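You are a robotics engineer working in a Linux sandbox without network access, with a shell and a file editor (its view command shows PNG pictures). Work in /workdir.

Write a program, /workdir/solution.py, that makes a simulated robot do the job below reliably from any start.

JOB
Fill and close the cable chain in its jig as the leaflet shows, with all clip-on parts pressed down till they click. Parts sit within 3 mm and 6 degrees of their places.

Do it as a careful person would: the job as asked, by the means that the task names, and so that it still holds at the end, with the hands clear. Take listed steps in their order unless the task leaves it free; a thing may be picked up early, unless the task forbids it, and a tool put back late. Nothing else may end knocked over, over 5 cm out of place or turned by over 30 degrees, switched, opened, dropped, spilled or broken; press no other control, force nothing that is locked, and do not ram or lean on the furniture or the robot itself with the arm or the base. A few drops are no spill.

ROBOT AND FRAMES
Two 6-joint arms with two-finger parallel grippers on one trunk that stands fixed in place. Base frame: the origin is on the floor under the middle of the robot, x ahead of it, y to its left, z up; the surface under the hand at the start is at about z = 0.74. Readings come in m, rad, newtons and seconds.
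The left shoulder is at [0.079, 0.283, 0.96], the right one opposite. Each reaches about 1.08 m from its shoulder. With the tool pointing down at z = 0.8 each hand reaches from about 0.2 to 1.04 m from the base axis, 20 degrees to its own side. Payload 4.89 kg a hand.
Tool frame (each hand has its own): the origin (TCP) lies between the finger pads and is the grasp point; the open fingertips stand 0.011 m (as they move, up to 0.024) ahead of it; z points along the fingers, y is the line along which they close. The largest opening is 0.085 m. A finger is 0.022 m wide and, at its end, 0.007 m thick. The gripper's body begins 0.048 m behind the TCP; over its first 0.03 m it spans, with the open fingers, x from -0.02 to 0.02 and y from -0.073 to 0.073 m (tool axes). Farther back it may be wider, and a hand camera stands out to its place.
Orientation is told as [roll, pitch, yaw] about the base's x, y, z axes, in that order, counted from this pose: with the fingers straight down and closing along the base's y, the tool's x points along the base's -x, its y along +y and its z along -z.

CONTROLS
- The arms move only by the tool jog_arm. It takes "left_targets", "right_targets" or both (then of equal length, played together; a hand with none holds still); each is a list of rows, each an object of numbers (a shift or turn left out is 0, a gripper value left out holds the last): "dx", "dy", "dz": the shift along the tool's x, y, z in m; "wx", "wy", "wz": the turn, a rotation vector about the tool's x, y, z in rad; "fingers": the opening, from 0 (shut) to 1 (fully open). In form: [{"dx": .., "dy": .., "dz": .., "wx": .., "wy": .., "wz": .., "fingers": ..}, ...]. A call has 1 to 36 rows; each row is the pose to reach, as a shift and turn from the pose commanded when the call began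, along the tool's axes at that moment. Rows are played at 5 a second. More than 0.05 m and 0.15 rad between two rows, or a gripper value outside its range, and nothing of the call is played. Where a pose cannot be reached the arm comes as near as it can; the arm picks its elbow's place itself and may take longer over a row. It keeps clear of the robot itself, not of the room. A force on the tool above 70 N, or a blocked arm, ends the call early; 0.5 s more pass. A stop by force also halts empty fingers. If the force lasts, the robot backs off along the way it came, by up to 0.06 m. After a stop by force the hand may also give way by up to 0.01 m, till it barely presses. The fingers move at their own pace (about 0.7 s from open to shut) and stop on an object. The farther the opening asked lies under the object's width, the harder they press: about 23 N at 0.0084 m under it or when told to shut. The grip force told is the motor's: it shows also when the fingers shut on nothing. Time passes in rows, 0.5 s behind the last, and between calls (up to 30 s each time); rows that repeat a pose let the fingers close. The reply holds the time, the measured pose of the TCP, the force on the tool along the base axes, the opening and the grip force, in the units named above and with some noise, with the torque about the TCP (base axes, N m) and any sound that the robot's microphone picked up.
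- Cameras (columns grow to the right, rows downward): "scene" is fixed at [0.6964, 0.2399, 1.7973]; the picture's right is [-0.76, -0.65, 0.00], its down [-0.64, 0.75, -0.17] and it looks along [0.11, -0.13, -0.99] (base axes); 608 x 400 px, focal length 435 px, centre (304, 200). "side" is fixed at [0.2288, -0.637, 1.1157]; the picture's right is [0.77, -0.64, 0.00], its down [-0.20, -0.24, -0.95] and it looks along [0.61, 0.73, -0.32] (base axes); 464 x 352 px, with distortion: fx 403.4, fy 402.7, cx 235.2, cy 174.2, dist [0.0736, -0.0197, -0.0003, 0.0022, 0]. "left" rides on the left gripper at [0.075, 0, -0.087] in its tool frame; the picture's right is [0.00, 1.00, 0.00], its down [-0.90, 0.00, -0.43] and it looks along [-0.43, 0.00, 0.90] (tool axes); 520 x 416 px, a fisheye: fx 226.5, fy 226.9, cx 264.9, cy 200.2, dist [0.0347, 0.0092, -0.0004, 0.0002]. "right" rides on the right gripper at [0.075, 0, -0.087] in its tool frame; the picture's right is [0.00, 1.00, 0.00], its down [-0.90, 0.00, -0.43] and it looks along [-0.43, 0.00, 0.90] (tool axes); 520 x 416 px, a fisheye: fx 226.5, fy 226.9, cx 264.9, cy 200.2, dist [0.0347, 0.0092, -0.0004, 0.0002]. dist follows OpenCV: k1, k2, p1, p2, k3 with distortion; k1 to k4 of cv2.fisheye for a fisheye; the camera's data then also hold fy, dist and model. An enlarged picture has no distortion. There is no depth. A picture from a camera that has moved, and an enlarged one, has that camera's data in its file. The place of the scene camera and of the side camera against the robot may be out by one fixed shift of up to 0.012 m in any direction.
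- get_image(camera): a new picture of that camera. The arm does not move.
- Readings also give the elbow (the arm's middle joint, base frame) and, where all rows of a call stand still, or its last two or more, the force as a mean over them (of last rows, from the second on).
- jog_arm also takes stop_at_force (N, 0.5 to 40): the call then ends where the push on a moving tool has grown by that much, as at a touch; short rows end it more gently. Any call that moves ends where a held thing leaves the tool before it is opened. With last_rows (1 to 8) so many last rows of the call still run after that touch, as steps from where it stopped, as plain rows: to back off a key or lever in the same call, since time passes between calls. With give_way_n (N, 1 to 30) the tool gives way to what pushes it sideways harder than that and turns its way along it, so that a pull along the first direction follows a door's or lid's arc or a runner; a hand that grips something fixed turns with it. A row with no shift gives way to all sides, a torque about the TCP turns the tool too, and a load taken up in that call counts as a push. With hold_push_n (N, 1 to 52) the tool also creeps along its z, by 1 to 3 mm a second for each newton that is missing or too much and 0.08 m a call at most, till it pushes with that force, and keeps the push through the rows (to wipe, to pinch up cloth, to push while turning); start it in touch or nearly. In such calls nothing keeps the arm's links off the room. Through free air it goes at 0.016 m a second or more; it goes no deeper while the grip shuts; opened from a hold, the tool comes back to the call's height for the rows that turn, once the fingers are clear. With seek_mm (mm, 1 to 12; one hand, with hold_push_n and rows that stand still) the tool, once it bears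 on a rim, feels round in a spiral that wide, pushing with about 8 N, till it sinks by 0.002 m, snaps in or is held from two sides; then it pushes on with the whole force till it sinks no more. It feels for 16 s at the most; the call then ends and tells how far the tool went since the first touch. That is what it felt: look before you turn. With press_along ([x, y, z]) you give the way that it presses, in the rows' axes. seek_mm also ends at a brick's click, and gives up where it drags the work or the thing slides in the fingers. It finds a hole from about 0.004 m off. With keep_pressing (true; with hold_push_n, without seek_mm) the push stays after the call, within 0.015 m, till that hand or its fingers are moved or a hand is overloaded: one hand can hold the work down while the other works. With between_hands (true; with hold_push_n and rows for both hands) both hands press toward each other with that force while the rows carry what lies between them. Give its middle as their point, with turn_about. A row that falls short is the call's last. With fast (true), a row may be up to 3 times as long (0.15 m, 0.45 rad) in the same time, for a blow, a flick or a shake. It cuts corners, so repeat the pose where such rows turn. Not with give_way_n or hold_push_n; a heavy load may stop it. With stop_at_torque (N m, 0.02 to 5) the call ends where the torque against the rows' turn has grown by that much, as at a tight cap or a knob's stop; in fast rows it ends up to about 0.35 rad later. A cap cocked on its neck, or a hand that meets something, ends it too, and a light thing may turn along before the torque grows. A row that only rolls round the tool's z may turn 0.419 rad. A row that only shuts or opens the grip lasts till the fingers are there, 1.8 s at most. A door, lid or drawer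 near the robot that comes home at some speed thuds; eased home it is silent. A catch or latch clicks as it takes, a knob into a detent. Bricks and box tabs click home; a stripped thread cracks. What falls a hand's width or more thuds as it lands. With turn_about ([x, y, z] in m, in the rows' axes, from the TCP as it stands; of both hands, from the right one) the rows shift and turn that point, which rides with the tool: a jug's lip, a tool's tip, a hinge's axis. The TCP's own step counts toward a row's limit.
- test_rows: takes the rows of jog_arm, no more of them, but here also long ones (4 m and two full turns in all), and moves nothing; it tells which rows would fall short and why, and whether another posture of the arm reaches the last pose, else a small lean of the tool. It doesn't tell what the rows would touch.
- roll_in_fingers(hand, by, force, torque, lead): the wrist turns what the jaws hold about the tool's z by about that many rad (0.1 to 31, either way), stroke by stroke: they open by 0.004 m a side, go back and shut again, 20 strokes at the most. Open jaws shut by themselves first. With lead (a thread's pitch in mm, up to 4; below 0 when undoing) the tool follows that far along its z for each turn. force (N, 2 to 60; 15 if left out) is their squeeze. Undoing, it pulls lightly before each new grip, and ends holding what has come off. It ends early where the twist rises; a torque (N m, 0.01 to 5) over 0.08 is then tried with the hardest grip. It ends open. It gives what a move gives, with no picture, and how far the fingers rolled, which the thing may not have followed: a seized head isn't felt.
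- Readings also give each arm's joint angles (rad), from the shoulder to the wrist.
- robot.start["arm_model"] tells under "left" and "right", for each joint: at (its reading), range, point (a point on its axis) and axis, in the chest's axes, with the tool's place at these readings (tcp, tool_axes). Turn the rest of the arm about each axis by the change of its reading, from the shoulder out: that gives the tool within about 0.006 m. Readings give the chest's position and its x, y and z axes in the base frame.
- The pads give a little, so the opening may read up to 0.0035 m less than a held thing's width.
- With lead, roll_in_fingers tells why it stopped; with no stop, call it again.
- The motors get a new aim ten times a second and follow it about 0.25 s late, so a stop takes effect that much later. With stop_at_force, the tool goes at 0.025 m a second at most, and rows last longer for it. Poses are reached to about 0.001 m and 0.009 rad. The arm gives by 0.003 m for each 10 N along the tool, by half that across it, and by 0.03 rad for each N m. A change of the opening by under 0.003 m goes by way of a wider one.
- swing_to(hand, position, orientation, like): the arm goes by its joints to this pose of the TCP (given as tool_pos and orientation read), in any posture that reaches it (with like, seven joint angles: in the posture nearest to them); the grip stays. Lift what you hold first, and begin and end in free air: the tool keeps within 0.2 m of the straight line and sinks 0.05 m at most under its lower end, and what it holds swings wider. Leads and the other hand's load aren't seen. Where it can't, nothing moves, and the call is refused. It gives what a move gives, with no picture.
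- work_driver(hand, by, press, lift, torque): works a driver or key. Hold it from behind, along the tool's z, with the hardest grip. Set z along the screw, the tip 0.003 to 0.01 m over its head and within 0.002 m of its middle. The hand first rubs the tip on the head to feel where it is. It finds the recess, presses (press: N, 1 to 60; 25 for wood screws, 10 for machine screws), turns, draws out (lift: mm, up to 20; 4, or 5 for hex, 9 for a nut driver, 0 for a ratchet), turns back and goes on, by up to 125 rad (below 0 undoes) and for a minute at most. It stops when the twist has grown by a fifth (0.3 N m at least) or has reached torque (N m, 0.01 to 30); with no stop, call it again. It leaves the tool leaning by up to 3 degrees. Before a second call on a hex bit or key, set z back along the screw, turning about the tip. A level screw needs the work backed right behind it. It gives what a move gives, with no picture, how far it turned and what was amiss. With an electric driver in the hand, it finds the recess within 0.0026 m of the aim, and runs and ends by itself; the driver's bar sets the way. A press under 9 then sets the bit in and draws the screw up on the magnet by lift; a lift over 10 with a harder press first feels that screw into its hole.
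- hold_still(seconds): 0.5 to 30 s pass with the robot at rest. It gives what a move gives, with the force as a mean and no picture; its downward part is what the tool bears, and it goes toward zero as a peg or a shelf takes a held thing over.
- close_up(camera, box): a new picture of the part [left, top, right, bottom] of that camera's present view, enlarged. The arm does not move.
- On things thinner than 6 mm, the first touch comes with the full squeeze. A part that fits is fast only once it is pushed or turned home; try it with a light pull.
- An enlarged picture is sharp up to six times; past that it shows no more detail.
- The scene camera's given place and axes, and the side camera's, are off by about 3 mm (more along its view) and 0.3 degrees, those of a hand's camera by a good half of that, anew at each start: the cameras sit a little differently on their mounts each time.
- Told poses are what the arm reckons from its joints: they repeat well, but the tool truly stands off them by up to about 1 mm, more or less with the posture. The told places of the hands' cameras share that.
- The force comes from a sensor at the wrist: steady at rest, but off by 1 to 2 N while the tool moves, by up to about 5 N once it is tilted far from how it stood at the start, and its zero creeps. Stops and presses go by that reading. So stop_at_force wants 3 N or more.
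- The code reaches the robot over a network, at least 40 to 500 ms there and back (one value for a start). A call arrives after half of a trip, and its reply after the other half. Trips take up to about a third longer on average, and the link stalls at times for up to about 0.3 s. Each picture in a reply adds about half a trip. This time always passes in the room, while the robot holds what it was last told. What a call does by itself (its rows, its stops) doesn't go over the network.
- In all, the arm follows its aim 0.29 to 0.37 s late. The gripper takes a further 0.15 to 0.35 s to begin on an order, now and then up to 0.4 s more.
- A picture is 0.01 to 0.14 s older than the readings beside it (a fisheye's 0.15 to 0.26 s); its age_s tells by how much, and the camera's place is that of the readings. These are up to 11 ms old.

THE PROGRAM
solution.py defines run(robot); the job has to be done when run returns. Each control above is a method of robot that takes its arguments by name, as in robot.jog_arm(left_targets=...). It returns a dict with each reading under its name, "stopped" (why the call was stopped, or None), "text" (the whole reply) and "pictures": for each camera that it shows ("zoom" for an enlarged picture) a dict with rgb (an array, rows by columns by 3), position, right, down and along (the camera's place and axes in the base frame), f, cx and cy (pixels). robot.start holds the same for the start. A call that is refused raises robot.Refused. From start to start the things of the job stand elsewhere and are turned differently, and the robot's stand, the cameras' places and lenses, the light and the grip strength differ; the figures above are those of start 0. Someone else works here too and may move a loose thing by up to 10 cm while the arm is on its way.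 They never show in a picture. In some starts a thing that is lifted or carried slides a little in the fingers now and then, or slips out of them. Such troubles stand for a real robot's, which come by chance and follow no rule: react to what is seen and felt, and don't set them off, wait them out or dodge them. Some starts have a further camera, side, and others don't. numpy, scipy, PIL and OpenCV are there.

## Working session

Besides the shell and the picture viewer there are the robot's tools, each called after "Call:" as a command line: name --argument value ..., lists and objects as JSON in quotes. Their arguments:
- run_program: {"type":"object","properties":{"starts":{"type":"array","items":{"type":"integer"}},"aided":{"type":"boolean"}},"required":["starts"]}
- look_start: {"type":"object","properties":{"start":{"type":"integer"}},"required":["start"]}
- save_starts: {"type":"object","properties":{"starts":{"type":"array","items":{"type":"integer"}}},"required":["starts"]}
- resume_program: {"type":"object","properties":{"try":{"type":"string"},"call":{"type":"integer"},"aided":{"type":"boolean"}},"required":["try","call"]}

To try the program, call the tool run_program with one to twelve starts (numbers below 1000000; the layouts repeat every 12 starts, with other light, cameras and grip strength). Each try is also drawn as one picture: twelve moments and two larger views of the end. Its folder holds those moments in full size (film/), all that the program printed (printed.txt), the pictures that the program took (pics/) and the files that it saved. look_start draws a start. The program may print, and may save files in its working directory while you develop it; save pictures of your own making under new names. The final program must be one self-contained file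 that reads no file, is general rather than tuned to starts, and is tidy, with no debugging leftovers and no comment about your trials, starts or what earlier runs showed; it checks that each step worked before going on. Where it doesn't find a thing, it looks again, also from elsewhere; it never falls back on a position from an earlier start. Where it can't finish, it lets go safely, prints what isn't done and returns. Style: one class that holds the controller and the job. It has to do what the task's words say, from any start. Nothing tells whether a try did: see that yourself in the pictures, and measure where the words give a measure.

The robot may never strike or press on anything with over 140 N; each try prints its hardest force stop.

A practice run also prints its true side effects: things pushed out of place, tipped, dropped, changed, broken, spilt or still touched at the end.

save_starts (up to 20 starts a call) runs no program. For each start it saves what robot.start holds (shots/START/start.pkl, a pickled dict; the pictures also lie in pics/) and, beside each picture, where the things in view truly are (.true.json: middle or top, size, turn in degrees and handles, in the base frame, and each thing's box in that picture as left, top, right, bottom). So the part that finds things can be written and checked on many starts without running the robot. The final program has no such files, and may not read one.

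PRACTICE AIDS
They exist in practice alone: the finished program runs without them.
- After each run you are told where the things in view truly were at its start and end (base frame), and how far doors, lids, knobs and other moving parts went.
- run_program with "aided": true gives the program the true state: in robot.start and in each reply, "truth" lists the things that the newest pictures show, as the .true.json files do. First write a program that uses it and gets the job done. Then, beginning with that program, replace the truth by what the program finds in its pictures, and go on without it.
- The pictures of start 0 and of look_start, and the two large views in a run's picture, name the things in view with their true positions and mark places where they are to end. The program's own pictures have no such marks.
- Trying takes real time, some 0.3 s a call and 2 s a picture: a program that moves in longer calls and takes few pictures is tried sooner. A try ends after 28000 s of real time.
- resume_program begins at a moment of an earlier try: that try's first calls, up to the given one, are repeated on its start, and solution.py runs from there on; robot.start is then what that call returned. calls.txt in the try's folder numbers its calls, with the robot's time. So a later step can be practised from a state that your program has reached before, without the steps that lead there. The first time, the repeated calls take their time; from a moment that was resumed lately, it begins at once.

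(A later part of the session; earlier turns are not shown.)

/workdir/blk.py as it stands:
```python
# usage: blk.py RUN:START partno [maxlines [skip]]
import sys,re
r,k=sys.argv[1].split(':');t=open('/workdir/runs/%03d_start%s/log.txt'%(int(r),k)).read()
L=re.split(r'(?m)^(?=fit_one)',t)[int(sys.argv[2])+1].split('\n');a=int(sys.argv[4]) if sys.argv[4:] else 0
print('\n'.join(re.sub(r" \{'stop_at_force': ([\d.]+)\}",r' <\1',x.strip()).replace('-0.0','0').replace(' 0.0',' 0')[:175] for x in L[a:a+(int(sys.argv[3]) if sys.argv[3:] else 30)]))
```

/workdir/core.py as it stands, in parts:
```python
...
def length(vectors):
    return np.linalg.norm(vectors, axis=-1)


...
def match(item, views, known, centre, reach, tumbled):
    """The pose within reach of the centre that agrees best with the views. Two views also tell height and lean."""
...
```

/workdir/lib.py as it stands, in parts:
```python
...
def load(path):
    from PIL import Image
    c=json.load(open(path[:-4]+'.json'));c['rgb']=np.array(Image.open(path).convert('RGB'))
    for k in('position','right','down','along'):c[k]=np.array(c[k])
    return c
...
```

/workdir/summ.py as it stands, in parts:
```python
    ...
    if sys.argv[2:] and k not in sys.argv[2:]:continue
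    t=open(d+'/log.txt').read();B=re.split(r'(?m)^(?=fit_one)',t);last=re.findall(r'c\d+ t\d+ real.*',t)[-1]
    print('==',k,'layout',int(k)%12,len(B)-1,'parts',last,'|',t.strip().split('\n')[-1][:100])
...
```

Call:
run_program --starts '[1,3,4,6,7,10,11]' --aided true

```text
start 1: the program ran to its end; ended at 2432 s after 977 calls; force stops 0; side effects: none; picture: runs/014_start1/film.png
truly, at the start (base frame, m): strain relief comb middle [0.876, 0.147, 0.766], turned -88.0 degrees; strain relief comb middle [0.878, 0.103, 0.766], turned -88.0 degrees; orange cable length middle [0.998, -0.113, 0.763], turned -90.0 degrees; green cable length middle [1.03, -0.113, 0.761], turned -90.0 degrees; grey cable length middle [1.062, -0.113, 0.762], turned -90.0 degrees; separator middle [0.677, 0.171, 0.768], turned -88.0 degrees; separator middle [0.68, 0.107, 0.768], turned -88.0 degrees; separator middle [0.717, 0.173, 0.768], turned -88.0 degrees; separator middle [0.72, 0.109, 0.768], turned -88.0 degrees; separator middle [0.757, 0.175, 0.768], turned -88.0 degrees; separator middle [0.76, 0.111, 0.768], turned -88.0 degrees; black end bracket middle [0.755, -0.116, 0.758], turned -6.0 degrees; blue end bracket middle [0.706, -0.241, 0.758], turned 69.0 degrees; crossbar middle [0.699, -0.417, 0.756], turned 169.0 degrees; crossbar middle [0.748, -0.45, 0.758], turned 0.0 degrees; crossbar middle [1.054, -0.367, 0.746], turned 31.0 degrees
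truly, at the end (base frame, m): strain relief comb middle [0.869, 0.01, 0.77], turned -90.0 degrees; strain relief comb middle [0.869, -0.311, 0.77], turned -90.0 degrees; orange cable length middle [0.896, -0.15, 0.762], turned -90.0 degrees; green cable length middle [0.87, -0.15, 0.76], turned 90.0 degrees; grey cable length middle [1.068, -0.142, 0.762], turned -92.0 degrees; separator middle [0.882, -0.151, 0.766], turned -90.0 degrees; separator middle [0.882, -0.051, 0.766], turned -90.0 degrees; separator middle [0.856, -0.051, 0.766], turned 90.0 degrees; separator middle [0.882, -0.251, 0.766], turned -90.0 degrees; separator middle [0.856, -0.151, 0.766], turned 90.0 degrees; separator middle [0.856, -0.251, 0.766], turned -90.0 degrees; black end bracket middle [0.869, 0.003, 0.767], turned -90.0 degrees; blue end bracket middle [0.869, -0.304, 0.767], turned -90.0 degrees; crossbar middle [0.699, -0.417, 0.756], turned 169.0 degrees; crossbar middle [0.869, -0.201, 0.784], turned 90.0 degrees; crossbar middle [0.869, -0.251, 0.784], turned -90.0 degrees
/workdir/harness.py:31: UserWarning: Gimbal lock detected. Setting third angle to zero since it is not possible to uniquely determine all angles.
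  s.note('match',item,views,known,r,dict(centre=centre,reach=reach,tumbled=tumbled,frame=item.pose),f'{time.process_time()-t:.0f}s');return r

start 3: the program ran to its end; ended at 1236 s after 528 calls; force stops 0; side effects: none; picture: runs/014_start3/film.png
truly, at the start (base frame, m): strain relief comb middle [0.906, 0.253, 0.766], turned -80.0 degrees; strain relief comb middle [0.914, 0.209, 0.766], turned -80.0 degrees; orange cable length middle [0.995, -0.143, 0.763], turned -93.0 degrees; green cable length middle [1.027, -0.144, 0.761], turned -93.0 degrees; grey cable length middle [1.059, -0.145, 0.762], turned -93.0 degrees; separator middle [0.706, 0.25, 0.768], turned -80.0 degrees; separator middle [0.717, 0.187, 0.768], turned -80.0 degrees; separator middle [0.745, 0.257, 0.768], turned -80.0 degrees; separator middle [0.756, 0.194, 0.768], turned -80.0 degrees; separator middle [0.785, 0.264, 0.768], turned -80.0 degrees; separator middle [0.796, 0.201, 0.768], turned -80.0 degrees; black end bracket middle [0.732, -0.045, 0.758], turned 71.0 degrees; blue end bracket middle [0.696, -0.199, 0.758], turned 122.0 degrees; crossbar middle [0.675, -0.316, 0.75], turned -33.0 degrees; crossbar middle [1.06, -0.411, 0.746], turned -63.0 degrees; crossbar middle [0.832, -0.54, 0.746], turned -60.0 degrees
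truly, at the end (base frame, m): strain relief comb middle [0.871, 0.06, 0.77], turned -90.0 degrees; strain relief comb middle [0.87, -0.261, 0.77], turned -90.0 degrees; orange cable length middle [0.897, -0.1, 0.762], turned -90.0 degrees; green cable length middle [0.87, -0.1, 0.76], turned -90.0 degrees; grey cable length middle [0.843, -0.1, 0.761], turned -90.0 degrees; separator middle [0.857, -0.1, 0.766], turned 90.0 degrees; separator middle [0.883, -0.1, 0.766], turned -91.0 degrees; separator middle [0.884, 0.0, 0.766], turned 89.0 degrees; separator middle [0.857, -0.2, 0.766], turned 90.0 degrees; separator middle [0.858, 0.0, 0.766], turned -90.0 degrees; separator middle [0.883, -0.2, 0.766], turned -90.0 degrees; black end bracket middle [0.871, 0.053, 0.767], turned -91.0 degrees; blue end bracket middle [0.869, -0.254, 0.767], turned -90.0 degrees; crossbar middle [0.871, 0.0, 0.784], turned -90.0 degrees; crossbar middle [0.871, -0.05, 0.784], turned -90.0 degrees; crossbar middle [0.87, -0.15, 0.784], turned -90.0 degrees

start 4: the program ran to its end; ended at 1157 s after 498 calls; force stops 0; side effects: none; picture: runs/014_start4/film.png
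truly, at the start (base frame, m): strain relief comb middle [0.873, 0.195, 0.766], turned -88.0 degrees; strain relief comb middle [0.875, 0.152, 0.766], turned -88.0 degrees; orange cable length middle [0.993, -0.072, 0.763], turned -88.0 degrees; green cable length middle [1.025, -0.071, 0.761], turned -88.0 degrees; grey cable length middle [1.057, -0.07, 0.762], turned -88.0 degrees; separator middle [0.674, 0.22, 0.768], turned -88.0 degrees; separator middle [0.676, 0.156, 0.768], turned -88.0 degrees; separator middle [0.714, 0.222, 0.768], turned -88.0 degrees; separator middle [0.716, 0.158, 0.768], turned -88.0 degrees; separator middle [0.754, 0.223, 0.768], turned -88.0 degrees; separator middle [0.756, 0.159, 0.768], turned -88.0 degrees; black end bracket middle [0.716, -0.087, 0.758], turned 50.0 degrees; blue end bracket middle [0.707, -0.284, 0.758], turned -75.0 degrees; crossbar middle [0.702, -0.528, 0.75], turned -174.0 degrees; crossbar middle [0.791, -0.557, 0.746], turned -55.0 degrees; crossbar middle [0.903, -0.503, 0.75], turned -82.0 degrees
truly, at the end (base frame, m): strain relief comb middle [0.871, 0.01, 0.77], turned -90.0 degrees; strain relief comb middle [0.872, -0.311, 0.77], turned -90.0 degrees; orange cable length middle [0.899, -0.15, 0.762], turned -90.0 degrees; green cable length middle [0.871, -0.15, 0.76], turned 90.0 degrees; grey cable length middle [0.845, -0.151, 0.761], turned 90.0 degrees; separator middle [0.884, -0.15, 0.766], turned -90.0 degrees; separator middle [0.884, -0.05, 0.766], turned -90.0 degrees; separator middle [0.858, -0.151, 0.766], turned 90.0 degrees; separator middle [0.884, -0.25, 0.766], turned -90.0 degrees; separator middle [0.858, -0.051, 0.766], turned 90.0 degrees; separator middle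 [0.858, -0.251, 0.766], turned -90.0 degrees; black end bracket middle [0.871, 0.003, 0.766], turned -90.0 degrees; blue end bracket middle [0.871, -0.304, 0.766], turned -90.0 degrees; crossbar middle [0.871, -0.101, 0.784], turned -90.0 degrees; crossbar middle [0.871, -0.201, 0.784], turned -90.0 degrees; crossbar middle [0.871, -0.251, 0.784], turned -90.0 degrees

start 6: the program ran to its end; ended at 1174 s after 495 calls; force stops 0; side effects: none; picture: runs/014_start6/film.png
truly, at the start (base frame, m): strain relief comb middle [0.897, 0.242, 0.766], turned -63.0 degrees; strain relief comb middle [0.917, 0.203, 0.766], turned -63.0 degrees; orange cable length middle [0.992, -0.138, 0.763], turned -89.0 degrees; green cable length middle [1.024, -0.138, 0.761], turned -89.0 degrees; grey cable length middle [1.056, -0.137, 0.762], turned -89.0 degrees; separator middle [0.705, 0.182, 0.768], turned -63.0 degrees; separator middle [0.734, 0.125, 0.768], turned -63.0 degrees; separator middle [0.741, 0.2, 0.768], turned -63.0 degrees; separator middle [0.77, 0.143, 0.768], turned -63.0 degrees; separator middle [0.777, 0.218, 0.768], turned -63.0 degrees; separator middle [0.806, 0.16, 0.768], turned -63.0 degrees; black end bracket middle [0.707, -0.002, 0.758], turned -45.0 degrees; blue end bracket middle [0.702, -0.136, 0.758], turned 138.0 degrees; crossbar middle [0.756, -0.498, 0.746], turned 108.0 degrees; crossbar middle [0.95, -0.364, 0.746], turned -154.0 degrees; crossbar middle [1.027, -0.436, 0.746], turned -54.0 degrees
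truly, at the end (base frame, m): strain relief comb middle [0.869, 0.06, 0.77], turned -90.0 degrees; strain relief comb middle [0.87, -0.261, 0.77], turned -90.0 degrees; orange cable length middle [0.897, -0.1, 0.762], turned -90.0 degrees; green cable length middle [0.868, -0.101, 0.76], turned 90.0 degrees; grey cable length middle [0.842, -0.1, 0.761], turned -90.0 degrees; separator middle [0.856, -0.1, 0.766], turned -89.0 degrees; separator middle [0.857, -0.2, 0.766], turned -90.0 degrees; separator middle [0.882, 0.0, 0.766], turned 90.0 degrees; separator middle [0.882, -0.1, 0.766], turned -90.0 degrees; separator middle [0.856, 0.0, 0.766], turned -90.0 degrees; separator middle [0.883, -0.2, 0.766], turned -90.0 degrees; black end bracket middle [0.869, 0.053, 0.766], turned -90.0 degrees; blue end bracket middle [0.87, -0.254, 0.766], turned -90.0 degrees; crossbar middle [0.869, -0.15, 0.784], turned 90.0 degrees; crossbar middle [0.869, -0.1, 0.784], turned 90.0 degrees; crossbar middle [0.869, -0.05, 0.784], turned -90.0 degrees

start 7: the program ran to its end; ended at 1224 s after 558 calls; force stops 0; side effects: none; picture: runs/014_start7/film.png
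truly, at the start (base frame, m): strain relief comb middle [0.931, 0.207, 0.766], turned -114.0 degrees; strain relief comb middle [0.914, 0.166, 0.766], turned -114.0 degrees; orange cable length middle [0.988, -0.127, 0.763], turned -86.0 degrees; green cable length middle [1.02, -0.125, 0.761], turned -86.0 degrees; grey cable length middle [1.052, -0.122, 0.762], turned -86.0 degrees; separator middle [0.763, 0.315, 0.768], turned -114.0 degrees; separator middle [0.737, 0.257, 0.768], turned -114.0 degrees; separator middle [0.799, 0.299, 0.768], turned -114.0 degrees; separator middle [0.774, 0.241, 0.768], turned -114.0 degrees; separator middle [0.836, 0.283, 0.768], turned -114.0 degrees; separator middle [0.81, 0.225, 0.768], turned -114.0 degrees; black end bracket middle [0.664, 0.017, 0.758], turned -15.0 degrees; blue end bracket middle [0.716, -0.24, 0.758], turned -108.0 degrees; crossbar middle [0.683, -0.312, 0.746], turned 85.0 degrees; crossbar middle [0.72, -0.108, 0.746], turned 164.0 degrees; crossbar middle [0.92, -0.42, 0.758], turned -34.0 degrees
truly, at the end (base frame, m): strain relief comb middle [0.868, 0.06, 0.77], turned -90.0 degrees; strain relief comb middle [0.868, -0.26, 0.77], turned -90.0 degrees; orange cable length middle [0.895, -0.099, 0.762], turned -90.0 degrees; green cable length middle [0.868, -0.1, 0.76], turned 90.0 degrees; grey cable length middle [0.842, -0.1, 0.761], turned -90.0 degrees; separator middle [0.856, 0.0, 0.766], turned 90.0 degrees; separator middle [0.856, -0.2, 0.766], turned 90.0 degrees; separator middle [0.882, 0.0, 0.766], turned -90.0 degrees; separator middle [0.882, -0.2, 0.766], turned 90.0 degrees; separator middle [0.856, -0.1, 0.766], turned -90.0 degrees; separator middle [0.882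, -0.1, 0.766], turned -90.0 degrees; black end bracket middle [0.869, 0.054, 0.767], turned -90.0 degrees; blue end bracket middle [0.869, -0.254, 0.767], turned -90.0 degrees; crossbar middle [0.869, -0.1, 0.784], turned 90.0 degrees; crossbar middle [0.869, 0.0, 0.784], turned 90.0 degrees; crossbar middle [0.869, -0.05, 0.784], turned 90.0 degrees

start 10: the program ran to its end; ended at 1155 s after 488 calls; force stops 0; side effects: none; picture: runs/014_start10/film.png
truly, at the start (base frame, m): strain relief comb middle [0.89, 0.4, 0.766], turned -90.0 degrees; strain relief comb middle [0.89, 0.356, 0.766], turned -90.0 degrees; orange cable length middle [0.975, 0.057, 0.763], turned -91.0 degrees; green cable length middle [1.007, 0.057, 0.761], turned -91.0 degrees; grey cable length middle [1.039, 0.056, 0.762], turned -91.0 degrees; separator middle [0.692, 0.432, 0.768], turned -90.0 degrees; separator middle [0.692, 0.368, 0.768], turned -90.0 degrees; separator middle [0.732, 0.432, 0.768], turned -90.0 degrees; separator middle [0.732, 0.368, 0.768], turned -90.0 degrees; separator middle [0.772, 0.432, 0.768], turned -90.0 degrees; separator middle [0.772, 0.368, 0.768], turned -90.0 degrees; black end bracket middle [0.781, 0.552, 0.758], turned 154.0 degrees; blue end bracket middle [0.702, -0.074, 0.758], turned 63.0 degrees; crossbar middle [0.676, 0.053, 0.746], turned 134.0 degrees; crossbar middle [0.938, -0.148, 0.747], turned 11.0 degrees; crossbar middle [0.799, -0.286, 0.75], turned -8.0 degrees
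truly, at the end (base frame, m): strain relief comb middle [0.87, 0.26, 0.77], turned -90.0 degrees; strain relief comb middle [0.87, -0.06, 0.77], turned -90.0 degrees; orange cable length middle [0.896, 0.1, 0.762], turned -90.0 degrees; green cable length middle [0.87, 0.1, 0.76], turned -90.0 degrees; grey cable length middle [0.845, 0.1, 0.761], turned -90.0 degrees; separator middle [0.883, 0.1, 0.766], turned 90.0 degrees; separator middle [0.883, 0.0, 0.766], turned -90.0 degrees; separator middle [0.857, 0.2, 0.766], turned 90.0 degrees; separator middle [0.883, 0.2, 0.766], turned 90.0 degrees; separator middle [0.857, 0.1, 0.766], turned 90.0 degrees; separator middle [0.857, 0.0, 0.766], turned 90.0 degrees; black end bracket middle [0.87, 0.254, 0.767], turned -90.0 degrees; blue end bracket middle [0.87, -0.053, 0.767], turned -90.0 degrees; crossbar middle [0.87, 0.2, 0.784], turned 90.0 degrees; crossbar middle [0.87, 0.1, 0.784], turned -90.0 degrees; crossbar middle [0.87, 0.0, 0.784], turned 90.0 degrees

start 11: the program ran to its end; ended at 1139 s after 487 calls; force stops 0; side effects: none; picture: runs/014_start11/film.png
truly, at the start (base frame, m): strain relief comb middle [0.899, 0.236, 0.766], turned -92.0 degrees; strain relief comb middle [0.897, 0.192, 0.766], turned -92.0 degrees; orange cable length middle [0.981, -0.045, 0.763], turned -91.0 degrees; green cable length middle [1.013, -0.045, 0.761], turned -91.0 degrees; grey cable length middle [1.045, -0.046, 0.762], turned -91.0 degrees; separator middle [0.702, 0.275, 0.768], turned -92.0 degrees; separator middle [0.7, 0.211, 0.768], turned -92.0 degrees; separator middle [0.742, 0.274, 0.768], turned -92.0 degrees; separator middle [0.74, 0.21, 0.768], turned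 -92.0 degrees; separator middle [0.782, 0.272, 0.768], turned -92.0 degrees; separator middle [0.78, 0.208, 0.768], turned -92.0 degrees; black end bracket middle [0.687, 0.058, 0.758], turned 122.0 degrees; blue end bracket middle [0.735, -0.222, 0.758], turned 42.0 degrees; crossbar middle [0.732, -0.061, 0.746], turned 141.0 degrees; crossbar middle [0.85, -0.322, 0.758], turned -24.0 degrees; crossbar middle [0.69, -0.368, 0.758], turned -38.0 degrees
truly, at the end (base frame, m): strain relief comb middle [0.87, 0.11, 0.77], turned -90.0 degrees; strain relief comb middle [0.87, -0.21, 0.77], turned -90.0 degrees; orange cable length middle [0.897, -0.05, 0.762], turned -90.0 degrees; green cable length middle [0.869, -0.05, 0.76], turned -90.0 degrees; grey cable length middle [0.846, -0.05, 0.761], turned 90.0 degrees; separator middle [0.857, 0.05, 0.766], turned 90.0 degrees; separator middle [0.857, -0.15, 0.766], turned -90.0 degrees; separator middle [0.883, 0.05, 0.766], turned 90.0 degrees; separator middle [0.883, -0.15, 0.766], turned 90.0 degrees; separator middle [0.857, -0.05, 0.766], turned -90.0 degrees; separator middle [0.883, -0.05, 0.766], turned -90.0 degrees; black end bracket middle [0.87, 0.104, 0.766], turned -90.0 degrees; blue end bracket middle [0.87, -0.204, 0.766], turned -89.0 degrees; crossbar middle [0.87, 0.05, 0.784], turned 90.0 degrees; crossbar middle [0.87, -0.05, 0.784], turned 90.0 degrees; crossbar middle [0.87, -0.15, 0.784], turned -90.0 degrees
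```

```bash
cd /workdir; python summ.py 14
```

```text
== 1 layout 1 19 parts c941 t2324 real1942 cpu296 MB423 | The chain is filled and closed.
   1 separator c68 F20 cost3 | SEAT insert ! does not go into its seat set_down | PASS_TO_SEAT ! did not close on | SEAT insert
   5 separator c220 F7 cost2 | SEAT insert | SEAT insert | PASS_TO_SEAT hand_over insert
   6 black bracket c314 F1 cost1 | SEAT insert |
   9 comb c384 F3 cost1 | SEAT insert
   12 grey cable c475 F0 cost0 | survey survey survey ! is nowhere to be seen | survey survey survey ! is nowhere to be seen | survey survey survey ! is nowhere to be seen | survey survey survey ! is nowhere to be seen | survey survey survey ! is nowhere to be seen | survey survey survey ! is nowhere to be seen SKIP
   15 crossbar c782 F2 cost4 | FETCH set_down | SEAT insert
   17 crossbar c840 F3 cost6 | !no hand can get a hold of | !no hand can get a hold of | FETCH ! did not close on | survey FETCH ! did not close on | FETCH ! met something on their way down to | FETCH ! met something on their way down to SKIP
   18 marker c920 F1 cost1 | SEAT insert ! slipped out of | survey PASS_TO_SEAT hand_over insert
== 3 layout 3 19 parts c508 t1188 real1207 cpu144 MB414 | The chain is filled and closed.
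   4 separator c128 F1 cost1 | SEAT ! slipped out of | SEAT insert
   9 comb c250 F2 cost2 | STAND set_down ! slipped out of | SEAT insert
   14 crossbar c413 F1 cost1 | SEAT insert ! slipped out of | SEAT insert
== 4 layout 4 19 parts c477 t1099 real1029 cpu119 MB413 | The chain is filled and closed.
   11 green cable c278 F0 cost2 | LAY insert | push_along |
   16 crossbar c423 F5 cost1 | SEAT insert
   17 crossbar c454 F1 cost1 | SEAT insert |
== 6 layout 6 19 parts c474 t1118 real996 cpu114 MB414 | The chain is filled and closed.
   9 comb c227 F4 cost0 | STAND set_down | SEAT insert
   15 crossbar c404 F1 cost2 | PASS_TO_SEAT hand_over insert
== 7 layout 7 19 parts c518 t1122 real1062 cpu122 MB436 | The chain is filled and closed.
   3 separator c97 F1 cost1 | SEAT ! slipped out of | SEAT insert
   6 black bracket c180 F1 cost1 | SEAT insert ! slipped out of | SEAT insert
   8 comb c240 F5 cost0 | SEAT insert
   9 comb c273 F3 cost0 | STAND set_down | SEAT insert
   18 marker c518 F1 cost4 | SEAT insert ! slipped out of | SEAT insert
== 10 layout 10 19 parts c468 t1109 real991 cpu105 MB413 | The chain is filled and closed.
   11 green cable c284 F0 cost2 | LAY insert | push_along |
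== 11 layout 11 19 parts c464 t1085 real1001 cpu115 MB413 | The chain is filled and closed.
   9 comb c224 F4 cost0 | STAND set_down | SEAT insert
```

```bash
cd /workdir && python blk.py 14:1 1 | cut -c1-190 | head -70
```

```text
fit_one separator  c68 t134 real135 cpu26 MB191
advance separator  c68
refit#185 tray q0.70 m2544 [787.0 143.1 740.0][0 0 2.3] moved [-0.2 0.6 0][0 0 -0.1]
match#186 separator q0.77 m90 [679.8 107.3 751.7][0.0 0 92.1] 1s ERR [-0.2 0.3 1.2] yaw -88.0 tilt 0
match#187 separator q0.72 m80 [677.3 171.3 751.8][0.0 0 92.2] 0s ERR [0.3 0.3 1.3] yaw -88.0 tilt 0
match#188 separator q0.82 m88 [717.3 173.0 751.8][0.0 0 92.3] 1s ERR [0.3 0 1.3] yaw -88.0 tilt 0
pick_up separator seat 0.2 c72
take separator right cost 0+0.0 w3.2/15.2 tilt 0 tip[-0.5 0 24.0] c72
refit#189 separator q0.87 m54 [717.3 172.4 751.8][0 0 92.2] moved [0.0 -0.6 0][0.0 0 -0.1] ERR [0.3 -0.6 1.3] yaw -88.0 tilt 0
shut w3.2 F[0.2 0.4 0.5]
insert separator right cost 0.1+0.0 w3.2/8.2 tilt 0 tip[-0.5 0 24.0]  c79
refit#190 separator q0.72 m12 [856.9 -50.1 818.6][-0.1 -1.0 90.1] moved [-0.6 -0.2 0.7][0.1 -0.7 -0.2] ERR [-0.2 -0.5 1.0] yaw -90.0 tilt 1
refit#191 separator q0.68 m11 [856.9 -51.7 761.0][-0.3 1.1 90.0] moved [-0.1 -0.2 0.5][0 0.4 -0.1] ERR [-0.1 -1.3 1.5] yaw -90.0 tilt 1
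refit#192 chain q0.93 m528 [869.2 -150.2 749.4][0.1 -0.1 -90.1] moved [-0.5 0 0.9][-0.1 0 -0.1]
refit#193 separator q0.51 m3 [856.4 -51.3 760.3][0.3 1.4 89.6] moved [0.7 -0.2 -0.1][0.0 1.5 -0.2] ERR [0.5 -1.9 1.8] yaw -91.0 tilt 0
refit#194 separator q0.62 m1 [856.6 -43.2 774.7][0.5 18.3 89.9] moved [0.8 0 0.6][-0.2 -0.2 -0.2] ERR [0.7 11.3 15.3] yaw -91.0 tilt 0
refit#195 chain q0.92 m486 [869.4 -150.0 749.1][0.0 -0.1 -90.1] moved [-0.4 0.1 0.6][-0.1 0 -0.1]
c86 right [856.3 -60.3 798.8][0 -12.5 89.4] F[1.3 -1.2 1.6] w3.2 <5 FORCE
refit#196 separator q0.94 m14 [856.6 -47.2 766.3][0.2 6.0 90.0] moved [1.0 0 0.9][-0.1 0.1 -0.2] ERR [0.7 7.6 16.8] yaw -91.0 tilt 13
refit#197 chain q0.87 m268 [869.0 -150.2 749.3][-0.1 -0.1 -90.1] moved [-0.7 -0.1 0.8][-0.1 0.1 0]
c88 right [856.2 -61.9 798.3][-0.1 -14.8 89.7] F[-0.2 -4.3 2.9] w3.2 <5 FORCE
c89 right [856.3 -62.2 798.3][0.0 -15.4 89.7] F[-0.1 -6.7 3.6] w3.2 <5 FORCE
refit#198 separator q0.94 m15 [856.7 -48.7 767.6][-0.1 -0.3 89.7] moved [1.0 0 0.8][-0.1 0.3 -0.2] ERR [0.7 5.2 17.1] yaw -91.0 tilt 19
refit#199 chain q0.84 m213 [868.8 -150.2 749.2][0.0 -0.1 -90.1] moved [-1.0 -0.1 0.7][-0.1 0 -0.1]
c92 right [856.0 -65.3 798.4][-0.5 -19.0 89.3] F[0.6 -2.5 1.0] w3.2 <5 FORCE
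refit#200 separator q0.95 m15 [856.8 -48.7 767.9][0.0 0.1 90.2] moved [1.0 0 0.3][-0.1 0.3 -0.2] ERR [-0.2 5.3 17.4] yaw -90.0 tilt 19
refit#201 chain q0.85 m224 [868.6 -150.2 749.2][0 -0.1 -90.2] moved [-1.1 -0.1 0.7][-0.1 0 -0.1]
c95 right [856.5 -64.9 798.3][0.0 -18.5 89.6] F[0.8 -2.8 2.5] w3.2 <5 FORCE
refit#202 separator q0.93 m15 [856.8 -48.7 768.0][0.1 0.3 90.2] moved [1.0 0 0.3][-0.1 0.3 -0.2] ERR [-0.2 5.3 17.5] yaw -90.0 tilt 18
refit#203 chain q0.84 m217 [868.8 -150.2 749.2][0 -0.1 -90.1] moved [-0.9 0 0.7][-0.1 0 -0.1]
```

```bash
cd /workdir && python blk.py 14:1 12 | cut -c1-190 | head -24;  python blk.py 14:1 11 | cut -c1-190 | head -24; python blk.py 14:1 17 | cut -c1-190 | head -44
```

```text
fit_one grey cable  c475 t1101 real1022 cpu117 MB423
advance grey cable  c475
match#375 grey cable q0.41 m272 [1062.0 -113.3 750.8][2.8 3.6 90.2] 2s ERR [0.0 -0.3 -11.2] yaw -90.0 tilt 0
survey  True  c484 t1126 real1041 cpu120 MB423
match#376 grey cable q0.73 m347 [1056.9 -112.1 762.0][0 0 92.3] 0s ERR [-5.1 0.9 0] yaw -90.0 tilt 0
match#377 grey cable q0.60 m37 [1055.4 -8.2 762.0][0.0 0 90.0] 0s ERR?
match#378 grey cable q0.63 m59 [803.6 -156.2 762.0][0.0 0 89.7] 0s ERR?
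match#379 grey cable q0.42 m-186 [595.5 -3.6 762.0][0 0 90.1] 0s ERR?
match#380 grey cable q0.38 m302 [1050.6 -113.5 768.9][-0.7 -2.2 94.0] 2s ERR [-11.4 -0.5 6.9] yaw -90.0 tilt 0
survey  True  c499 t1160 real1069 cpu124 MB423
match#381 grey cable q0.70 m263 [1055.6 -129.3 762.0][0 0 87.9] 0s ERR [-6.4 -16.3 0] yaw -90.0 tilt 0
match#382 grey cable q0.63 m44 [802.9 -132.7 762.0][0.0 0 90.2] 0s ERR?
match#383 grey cable q0.60 m50 [1054.8 -15.3 762.0][0 0 90.4] 0s ERR?
match#384 grey cable q0.44 m-171 [595.5 4.2 762.0][0 0 90.1] 0s ERR?
match#385 grey cable q0.00 m218 [1056.7 -114.9 760.6][0.6 0.8 86.9] 2s ERR [-5.3 -1.9 -1.4] yaw -90.0 tilt 0
survey  True  c514 t1194 real1094 cpu128 MB423
match#386 grey cable q0.67 m235 [1054.4 -147.1 762.0][0 0 89.0] 0s ERR [-7.6 -34.1 0] yaw -90.0 tilt 0
match#387 grey cable q0.64 m70 [802.9 -147.4 762.0][0.0 0 90.1] 0s ERR?
match#388 grey cable q0.62 m49 [1055.6 -8.6 762.0][0.0 0 89.8] 0s ERR?
match#389 grey cable q0.43 m-179 [595.5 -4.5 762.0][0 0 90.1] 0s ERR?
match#390 grey cable q0.46 m184 [1052.1 -113.1 766.3][1.0 1.2 87.0] 2s ERR [-9.9 -0.1 4.3] yaw -90.0 tilt 0
Trying again: the grey cable is nowhere to be seen.
advance grey cable  c528
survey  True  c528 t1221 real1114 cpu132 MB423
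fit_one green cable  c443 t1009 real946 cpu106 MB423
advance green cable  c443
match#367 green cable q0.94 m671 [1029.9 -113.4 761.4][-1.0 0 90.1] 2s ERR [-0.1 -0.4 0.4] yaw -90.0 tilt 0
pick_up green cable lay 2.3 c452
take green cable right cost 0.7+0.9 w10.0/22.0 tilt 28 tip[30.4 0 -3.0] c452
refit#368 green cable q0.97 m154 [1030.0 -113.4 761.4][27.5 0 -89.8] moved [0.1 0 0][0.0 0 0.1] ERR [0 -0.4 0.4] yaw -90.0 tilt 0
shut w10.0 F[1.7 -0.6 0.5]
insert green cable right cost 0.4+0.9 w10.0/13.5 tilt 5 tip[30.4 0 -3.0]  c460
refit#369 green cable q0.93 m139 [869.3 -150.2 825.3][-4.7 0 90.0] moved [0 0.1 0.8][0.0 -0.3 0] ERR [0.3 -0.2 0.3] yaw 90.0 tilt 33
refit#370 green cable q0.88 m130 [869.7 -149.9 770.6][-4.7 0.3 90.0] moved [0 0.1 0.8][0.0 0 0] ERR [-0.3 0.1 0.6] yaw 90.0 tilt 33
refit#371 chain q0.90 m163 [869.0 -150.3 749.3][-0.1 -0.1 -89.9] moved [-0.7 -0.1 0.9][-0.1 0.1 0.1]
ended at [0.6 0.7 1.2][0.1 0 0.1] clicked False
advance green cable  c467
match#372 green cable q0.93 m625 [869.8 -149.8 760.3][-4.2 0 90.0] 2s ERR [-0.2 0.2 0.3] yaw 90.0 tilt 22
MISFIT green cable [-0.3 0.1 0.3] 0.1
refit#373 chain q0.73 m202 [868.9 -150.7 748.5][0.2 0.1 -90.0] moved [-0.9 -0.6 0][0.1 -0.2 0.1]
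refit#374 green cable q0.92 m617 [869.9 -150.0 759.8][-3.5 -0.2 90.1] moved [0.1 -0.2 -0.5][0.2 0.7 0] ERR [-0.1 0 -0.2] yaw 90.0 tilt 22
MISFIT green cable [-0.7 1.0 -0.2] 0.2

fit_one crossbar  c840 t1970 real1678 cpu217 MB423
advance crossbar  c840
refit#495 cable rack q0.50 m471 [1029.4 -114.1 740.0][0.0 0 89.9] moved [-1.3 -0.9 0][0.0 0 -0.5]
match#496 crossbar q0.62 m131 [1057.4 26.4 749.9][2.7 -36.5 176.1] 2s ERR?
Trying again: no hand can get a hold of the crossbar.
advance crossbar  c845
refit#497 cable rack q0.47 m426 [1028.9 -114.6 740.0][0.0 0 89.4] moved [-1.8 -1.4 0][0 0 -1.0]
match#498 crossbar q0.50 m91 [1047.5 28.8 751.2][-96.6 86.8 -99.3] 2s ERR?
match#499 crossbar q0.52 m135 [1047.5 28.0 751.7][-13.4 90.0 -12.7] 3s ERR?
refit#500 cable rack q0.39 m340 [1029.9 -114.2 740.0][0 0 90.1] moved [-0.9 -1.0 0][0 0 -0.3]
match#501 crossbar q0.67 m158 [1064.6 26.6 746.1][0.3 26.1 0.8] 2s ERR?
Trying again: no hand can get a hold of the crossbar.
advance crossbar  c860
refit#502 cable rack q0.50 m413 [1029.8 -114.2 740.0][0.0 0 90.1] moved [-0.9 -1.0 0][0.0 0 -0.3]
match#503 crossbar q0.71 m153 [1052.8 27.1 755.8][1.8 -37.9 177.8] 2s ERR?
pick_up crossbar fetch 23.4 c865
take crossbar left cost 2.0+3.9 w54.0/66.0 tilt 45 tip[-2.2 -20.3 3.7] c865
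refit#504 crossbar q0.54 m-4 [1053.2 27.2 755.9][1.8 -37.9 178.5] moved [0.4 0.2 0.1][0 0 0.8] ERR?
shut w0.0 F[0.2 0.5 -0.7]
c871 left [1044.4 55.0 769.3][0.1 44.6 150.9] F[0.2 0.5 -0.7] w0.0  stopped in row 1 (left hand): the held thing left the tool; the commanded pose is now the measured one
shut w0.0 F[0.1 0.6 -0.3]
Trying again: the fingers did not close on the crossbar as they should.
advance crossbar  c873
refit#505 cable rack q0.33 m330 [1029.0 -114.7 740.0][0.0 0 88.3] moved [-1.7 -1.5 0][0 0 -2.1]
match#506 crossbar q0.53 m76 [1072.5 -2.0 770.2][-178.4 -37.4 176.4] 2s ERR?
match#507 crossbar q0.70 m187 [1051.5 -76.2 761.9][3.5 52.4 2.8] 4s ERR?
refit#508 cable rack q0.39 m1030 [1032.1 -114.0 740.0][0 0 90.0] moved [1.4 -0.8 0][0 0 -0.4]
match#509 crossbar q0.50 m115 [1069.7 -99.5 751.7][3.3 27.8 176.9] 3s ERR?
survey  True  c888 t2147 real1810 cpu255 MB423
match#510 crossbar q0.78 m104 [1056.4 -132.3 749.9][-159.4 90.0 -161.1] 0s ERR?
```

```bash
cd /workdir && python look.py 14:1 190 191 193 194 196 200 375a
```

```text
(no output)
```

View /workdir/pics/a.png

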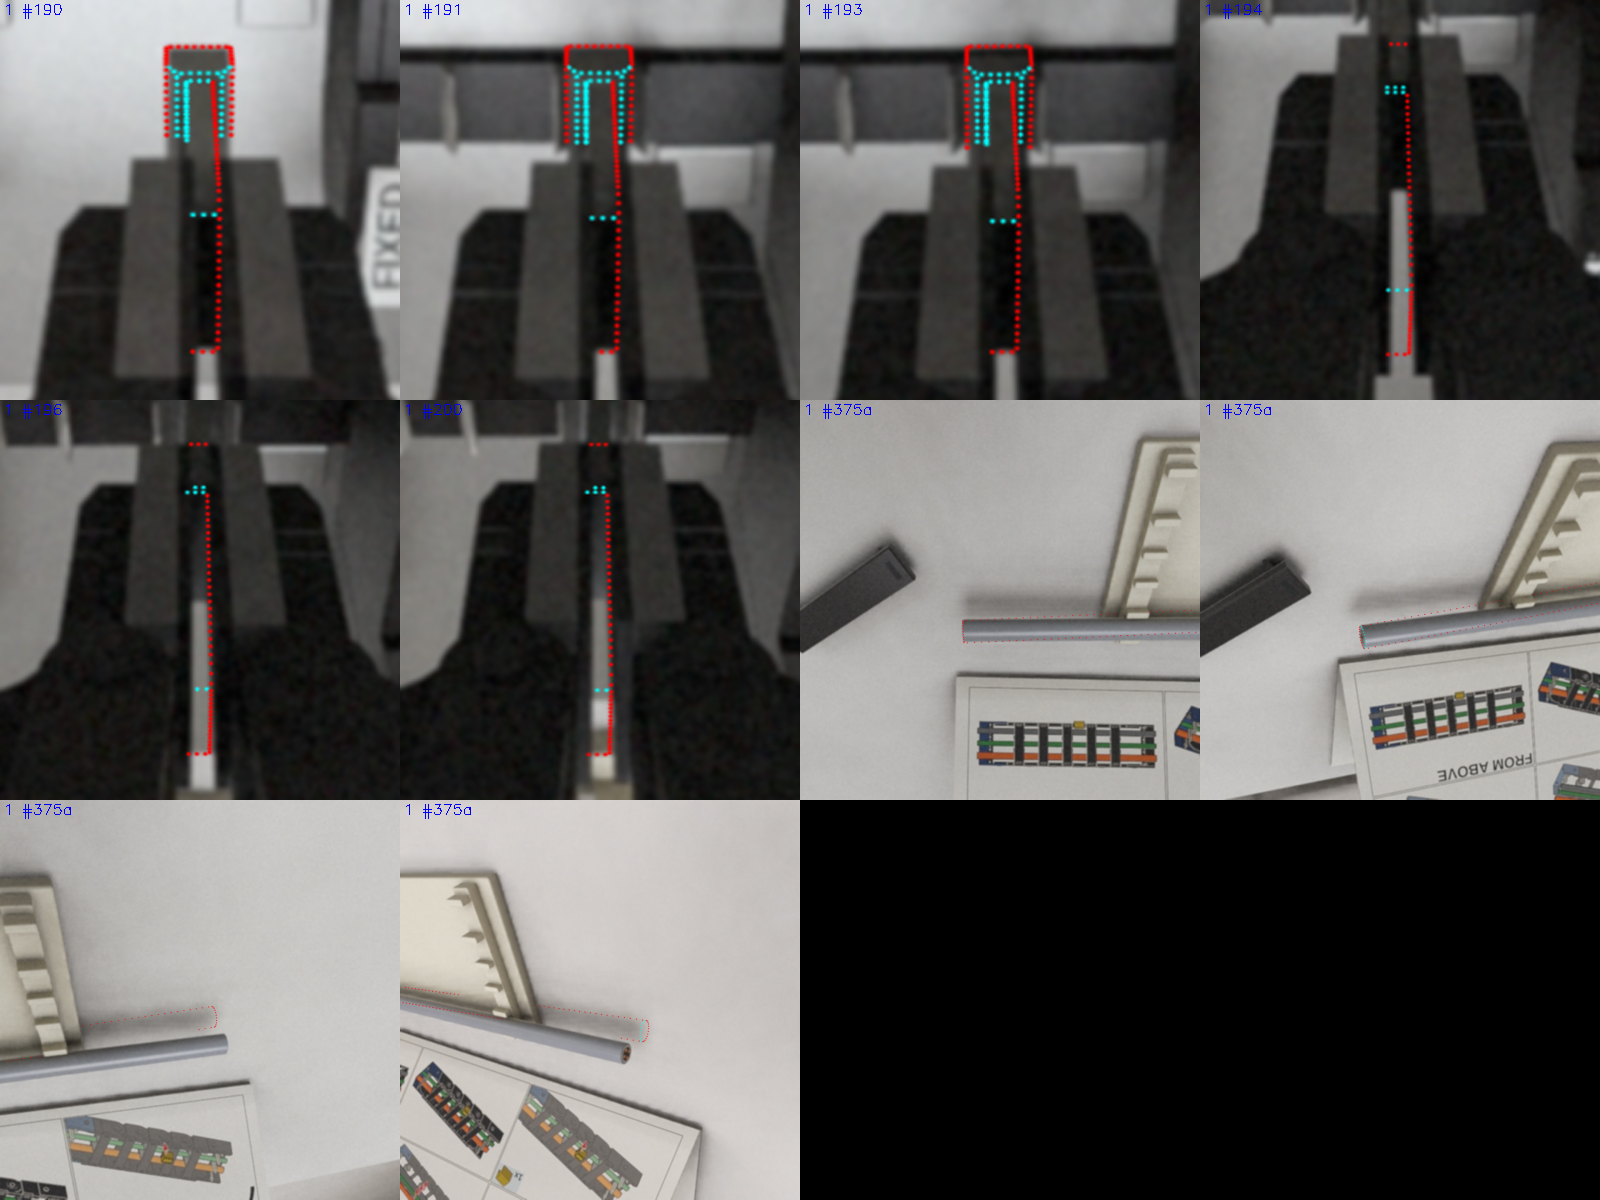

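```bash
cd /workdir && sed -n 1,216p src/c_vision.py
```

```text
# ---------------------------------------------------------------- seeing


def camera_pose(picture):
    frame = pose(1000 * np.asarray(picture["position"]))
    frame[:3, :3] = Rotation.from_matrix(np.c_[picture["right"], picture["down"], picture["along"]]).as_matrix()
    return frame


def make_view(camera, picture, frame, hands):
    """A distortion-free picture with its camera's pose, and the hands that may stand in its way."""
    rgb = cv2.GaussianBlur(picture["rgb"].astype(np.float32), (0, 0), 0.8)
    pixels = rgb[::4, ::4].reshape(-1, 3)
    paleness = pixels.min(1)
    low, high = np.percentile(paleness, (60, 90))
    white = pixels[(paleness >= low) & (paleness <= high)].mean(0)
    return Record(camera=camera, rgb=rgb, white=white, pose=frame, eye=frame[:3, 3], f=picture["f"], hands=hands,
                  tints={}, centre=np.array([picture["cx"], picture["cy"]]) - 0.5, size=np.array(rgb.shape[1::-1]))


def project(view, points):
    local = (points - view.eye) @ view.pose[:3, :3]
    return view.f * local[..., :2] / np.maximum(local[..., 2:], 1) + view.centre


def on_level(view, pixels, z):
    """Where the pixels' lines of sight meet the level z."""
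    rays = np.c_[(pixels - view.centre) / view.f, np.ones(len(pixels))] @ view.pose[:3, :3].T
    return view.eye + rays * (z - view.eye[2]) / np.minimum(rays[:, 2:], -0.01)


def in_frame(view, pixels, border=3):
    return ((pixels > border) & (pixels < view.size - 1 - border)).all(-1)


def pixels_per_mm(view, point):
    return view.f / max((point - view.eye) @ view.pose[:3, 2], 20)


def sample(image, pixels):
    return cv2.remap(image, pixels.astype(np.float32), None, cv2.INTER_LINEAR, borderMode=cv2.BORDER_REPLICATE)


def tint(view, kind):
    """For each pixel, how well (0 to 1) its colour suits that kind of thing."""
    if kind not in view.tints:
        red, green, blue = np.moveaxis(view.rgb / view.white, 2, 0)
        light = (red + green + blue) / 3
        red, green, blue = (channel / (light + 0.15) for channel in (red, green, blue))
        plain = ramp(np.ptp([red, green, blue], axis=0), 0.36, 0.22)
        if kind == "blue bracket":
            suits = ramp(blue - red, 0.1, 0.25)
        elif kind == "marker":
            suits = ramp(green - blue, 0.2, 0.4) * ramp(abs(red - green), 0.5, 0.35)
        elif kind == "orange cable":
            suits = ramp(red - green, 0.15, 0.35)
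        elif kind == "green cable":
            suits = ramp(green - red, 0.08, 0.25) * ramp(green - blue, 0, 0.1)
        elif kind in ("grey cable", "separator"):
            suits = ramp(light, 0.95, 0.78) * ramp(light, 0.1, 0.2) * plain
        elif kind in ("chain", "crossbar", "black bracket", "pads"):
            suits = ramp(light, 0.88, 0.62) * plain
        else:
            suits = ramp(light, 0.25, 0.45) * plain
        view.tints[kind] = suits.astype(np.float32)
    return view.tints[kind]


def cover(view, items):
    """The pixels that the things cover."""
    mask = np.zeros(view.rgb.shape[:2], np.uint8)
    for item in items:
        for solid in item.shape.solids:
            corners = apply(item.pose, solid)
            if ((corners - view.eye) @ view.pose[:3, 2]).min() > 5:
                outline = cv2.convexHull(np.round(project(view, corners) * 4).astype(np.int32))
                cv2.fillConvexPoly(mask, outline, 1, shift=2)
    return mask > 0


def seen_edges(view, item, blockers=None):
    """A thing's edge points that the picture can show; without blockers, a few of all that face the camera."""
    shape = item.shape
    facing = (shape.normals * (apply(inv(item.pose), view.eye) - shape.points)).sum(2) > 0
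    outline = (facing[0] != facing[1]) & shape.outer
    index = np.flatnonzero(outline | (shape.sharp & facing.any(0)))
    index = index if blockers is not None else index[::len(index) // 130 + 1]
    points = apply(item.pose, shape.points[index])
    if blockers is None:
        keep = in_sight(points, view.eye, [item])
    else:
        keep = in_frame(view, project(view, points))
        keep[keep] = in_sight(points[keep], view.eye, [item, *blockers, *view.hands])
    index, points = index[keep], points[keep]
    pixels = project(view, points)
    along = project(view, points + shape.tangents[index] @ item.pose[:3, :3].T) - pixels
    stretch = np.minimum(length(along) / pixels_per_mm(view, middle(item)), 1)
    return Record(points=points, pixels=pixels, across=unit(along[:, ::-1] * (1, -1)), outline=outline[index],
                  weight=stretch * np.where(outline[index], 1, 0.35))


def steps_across(view, edges, reach):
    """Along a short line across each edge point: where (in pixels) the colour steps, and how clearly (0 to 1)."""
    offsets = span(reach + 2, 0.7)
    line = edges.pixels[:, None] + offsets[:, None] * edges.across[:, None]
    aside = 1.5 * (edges.across[:, ::-1] * (1, -1))[:, None]
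    colours = sum(sample(view.rgb, line + k * aside) for k in (-1, 0, 1)) / 3
    slope = length(colours[:, 2:] - colours[:, :-2]) / 2.4
    before, here, after = slope[:, :-2], slope[:, 1:-1], slope[:, 2:]
    peak = (here > before) & (here >= after)
    shift = np.where(peak, 0.35 * (after - before) / np.maximum(2 * here - before - after, 1e-6), 0)
    nearby = cv2.dilate(here, np.ones((1, 13), np.uint8))
    return offsets[2:-2] + shift, peak * here ** 2 / (here ** 2 + 2.0 ** 2 + (0.3 * nearby) ** 2)


def fit(item, views, blockers, reach, slack, axes=np.eye(3)):
    """Move a thing's model onto the edges in the pictures, from up to `reach` off, and return its pose.

    `slack` tells how far it may be expected to shift along and turn about each of the axes.
    """
    frame, total, stiffness = item.pose, np.zeros(6), 1 / np.square(slack)
    for stage in (reach, reach / 2, reach / 4, 0):
        pivot = apply(frame, item.shape.middle)
        found = []
        for view in views:
            edges = seen_edges(view, thing(item.shape, frame), blockers)
            if len(edges.points):
                scale = pixels_per_mm(view, edges.points.mean(0))
                moves = [*axes.T, *(np.cross(axis, edges.points - pivot) for axis in axes.T)]
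                slopes = np.stack([((project(view, edges.points + 1e-3 * move) - edges.pixels) * edges.across).sum(1)
                                   for move in moves], 1) * 1e3
                width = max(stage * scale, 2.0)
                trust = edges.weight / (0.6 * scale + 1.0) ** 2
                found.append((slopes, width, trust, *steps_across(view, edges, 1.3 * width)))
        change = np.zeros(6)
        for focus in (0.7, 0.7, 0.6, 0.5, 0.4, 0.4):
            matrix, pull = np.diag(stiffness), -stiffness * total
            for slopes, width, trust, offsets, clearness in found:
                share = clearness * np.exp(-0.5 * ((offsets - (slopes @ change)[:, None]) / (focus * width)) ** 2)
                amount = share.sum(1) + 1e-9
                weighted = slopes.T * (trust * amount / (amount + 0.3))
                matrix = matrix + weighted @ slopes
                pull = pull + weighted @ ((share * offsets).sum(1) / amount)
            change = np.linalg.solve(matrix, pull)
        total += change
        frame = pose(axes @ change[:3]) @ turned_about(pivot, axes @ change[3:]) @ frame
    return frame


def reconcile(sightings, chain):
    """The small moves of the cameras and of the chain that explain where things were seen, by name.

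    A sighting is a view, a thing, and that thing as this view alone shows it.
    """
    slacks = {"chain": (20, 20, 0.5, 0.001, 0.001, 0.1), "scene": np.repeat((9, 0.005), 3),
              **dict.fromkeys(HANDS, np.repeat((2, 0.003), 3))}

    def moves(values):
        return {name: pose(*np.split(row * slack, 2)) for (name, slack), row in zip(slacks.items(), values.reshape(-1, 6))}

    def errors(values):
        moved, found = moves(values), [values]
        for view, item, seen in sightings:
            marks = item.shape.points[evenly(item.shape.outer, 25)]
            frame = inv(view.pose @ moved[view.camera]) @ item.pose @ (moved["chain"] if item is chain else pose())
            found.append(170 * (unit(apply(frame, marks)) - unit(apply(inv(view.pose) @ seen.pose, marks))).ravel())
        return np.concatenate(found)

    return moves(least_squares(errors, np.zeros(6 * len(slacks))).x)


def judge(kind, item, views, blockers):
    """How well a pose agrees with the pictures: `quality` from 0 to 1 in the worse one, `merit` to rank rivals."""
    qualities, merit = [], 0.0
    for view in views:
        edges = seen_edges(view, item, blockers)
        if edges.weight.sum() * item.shape.spacing < 12:
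            continue
        scale = pixels_per_mm(view, middle(item))
        tolerance = max(1.1, 0.5 * scale)
        offsets, clearness = steps_across(view, edges, 3 * tolerance)
        hit = ramp((clearness * np.exp(-0.5 * (offsets / tolerance) ** 2)).max(1), 0.1, 0.7)
        suits = tint(view, kind)[cover(view, [item]) & ~cover(view, view.hands)]
        weight = edges.weight * np.where(edges.outline, 1, 0.3)
        qualities.append(hit @ weight / weight.sum() * ramp(suits.mean() if len(suits) else 1, 0, 0.6))
        merit += (hit - np.where(edges.outline, 0.55, 0.4)) @ edges.weight * item.shape.spacing
        merit += 0.15 * (suits - 0.7).sum() / scale ** 2
    return Record(shape=item.shape, pose=item.pose, quality=min(qualities, default=0.0), merit=merit)


def evidence(view, kind, known, shrink):
    """Small maps of what the known things leave unexplained: edges in eight directions, and last the colour."""
    def small(image):
        return cv2.resize(image.astype(np.float32), None, fx=shrink, fy=shrink, interpolation=cv2.INTER_AREA)

    rgb = small(view.rgb)
    dx, dy = (cv2.Sobel(rgb, cv2.CV_32F, a, 1 - a) / 8 for a in (1, 0))
    power = (dx ** 2 + dy ** 2).mean(2)
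    strength = power / (power + 3.0 ** 2 + 0.3 * cv2.dilate(power, np.ones((3, 3), np.uint8)))
    explained = np.zeros((8, *power.shape), np.uint8)
    for item in known:
        edges = seen_edges(view, item, known)
        columns, rows = np.minimum((edges.pixels + 0.5) * shrink, np.array(power.shape[::-1]) - 1).astype(int).T
        for offset in (-1, 0, 1):
            explained[(direction_bins(edges) + offset) % 8, rows, columns] = 1
    hidden = small(cover(view, view.hands)) > 0
    maps = []
    for k in range(8):
        share = ((np.cos(k * PI / 8) * dx + np.sin(k * PI / 8) * dy) ** 2).mean(2) / (power + 1e-6)
        response = (1.3 * strength * share ** 4).astype(np.float32)
        response[cv2.dilate(explained[k], np.ones((3, 3), np.uint8)) > 0] *= 0.3
        response = 0.4 * response + 0.6 * cv2.dilate(response, np.ones((3, 3), np.uint8))
        maps.append(np.where(hidden, 0.2, response))
    suits = tint(view, kind)
    alike = [item for item in known if (mask := cover(view, [item])).any() and suits[mask].mean() > 0.5]
    maps.append(np.where(hidden, 0.3, small(np.where(cover(view, alike), 0.5 * suits, suits))))
```

```bash
cd /workdir && cat > slides.py <<'E'
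from look import *
for d in sorted(glob.glob('runs/01[1-9]_*')+glob.glob('runs/0[2-9]*_*')):
    if int(d[5:8])<int(sys.argv[1]):continue
    L=open(d+'/log.txt').read().split('\n')
    import re
    for l in L:
        m=re.match(r'\s+refit#(\d+) .*moved \[(.*?)\]\[(.*?)\]',l)
        if not m:continue
        f=pickle.load(open(f'{d}/v/f{m[1]}.pkl','rb'))
        if tuple(f['args']['slack'])!=IN_HAND:continue
        a=np.array(m[2].split(),float);b=np.array(m[3].split(),float)
        if d.endswith('014_start1') and 193<int(m[1])<245:continue
        if length(a)>2 or length(b)>3 or f['quality']<.65:print(d[5:],re.sub(r'\[[^\]]*\]\[[^\]]*\] moved','',l.strip())[5:130])
E
python slides.py 13
```

```text
Traceback (most recent call last):
  File "/workdir/slides.py", line 13, in <module>
    if length(a)>2 or length(b)>3 or f['quality']<.65:print(d[5:],re.sub(r'\[[^\]]*\]\[[^\]]*\] moved','',l.strip())[5:130])
                                     ~^^^^^^^^^^^
KeyError: 'quality'
```

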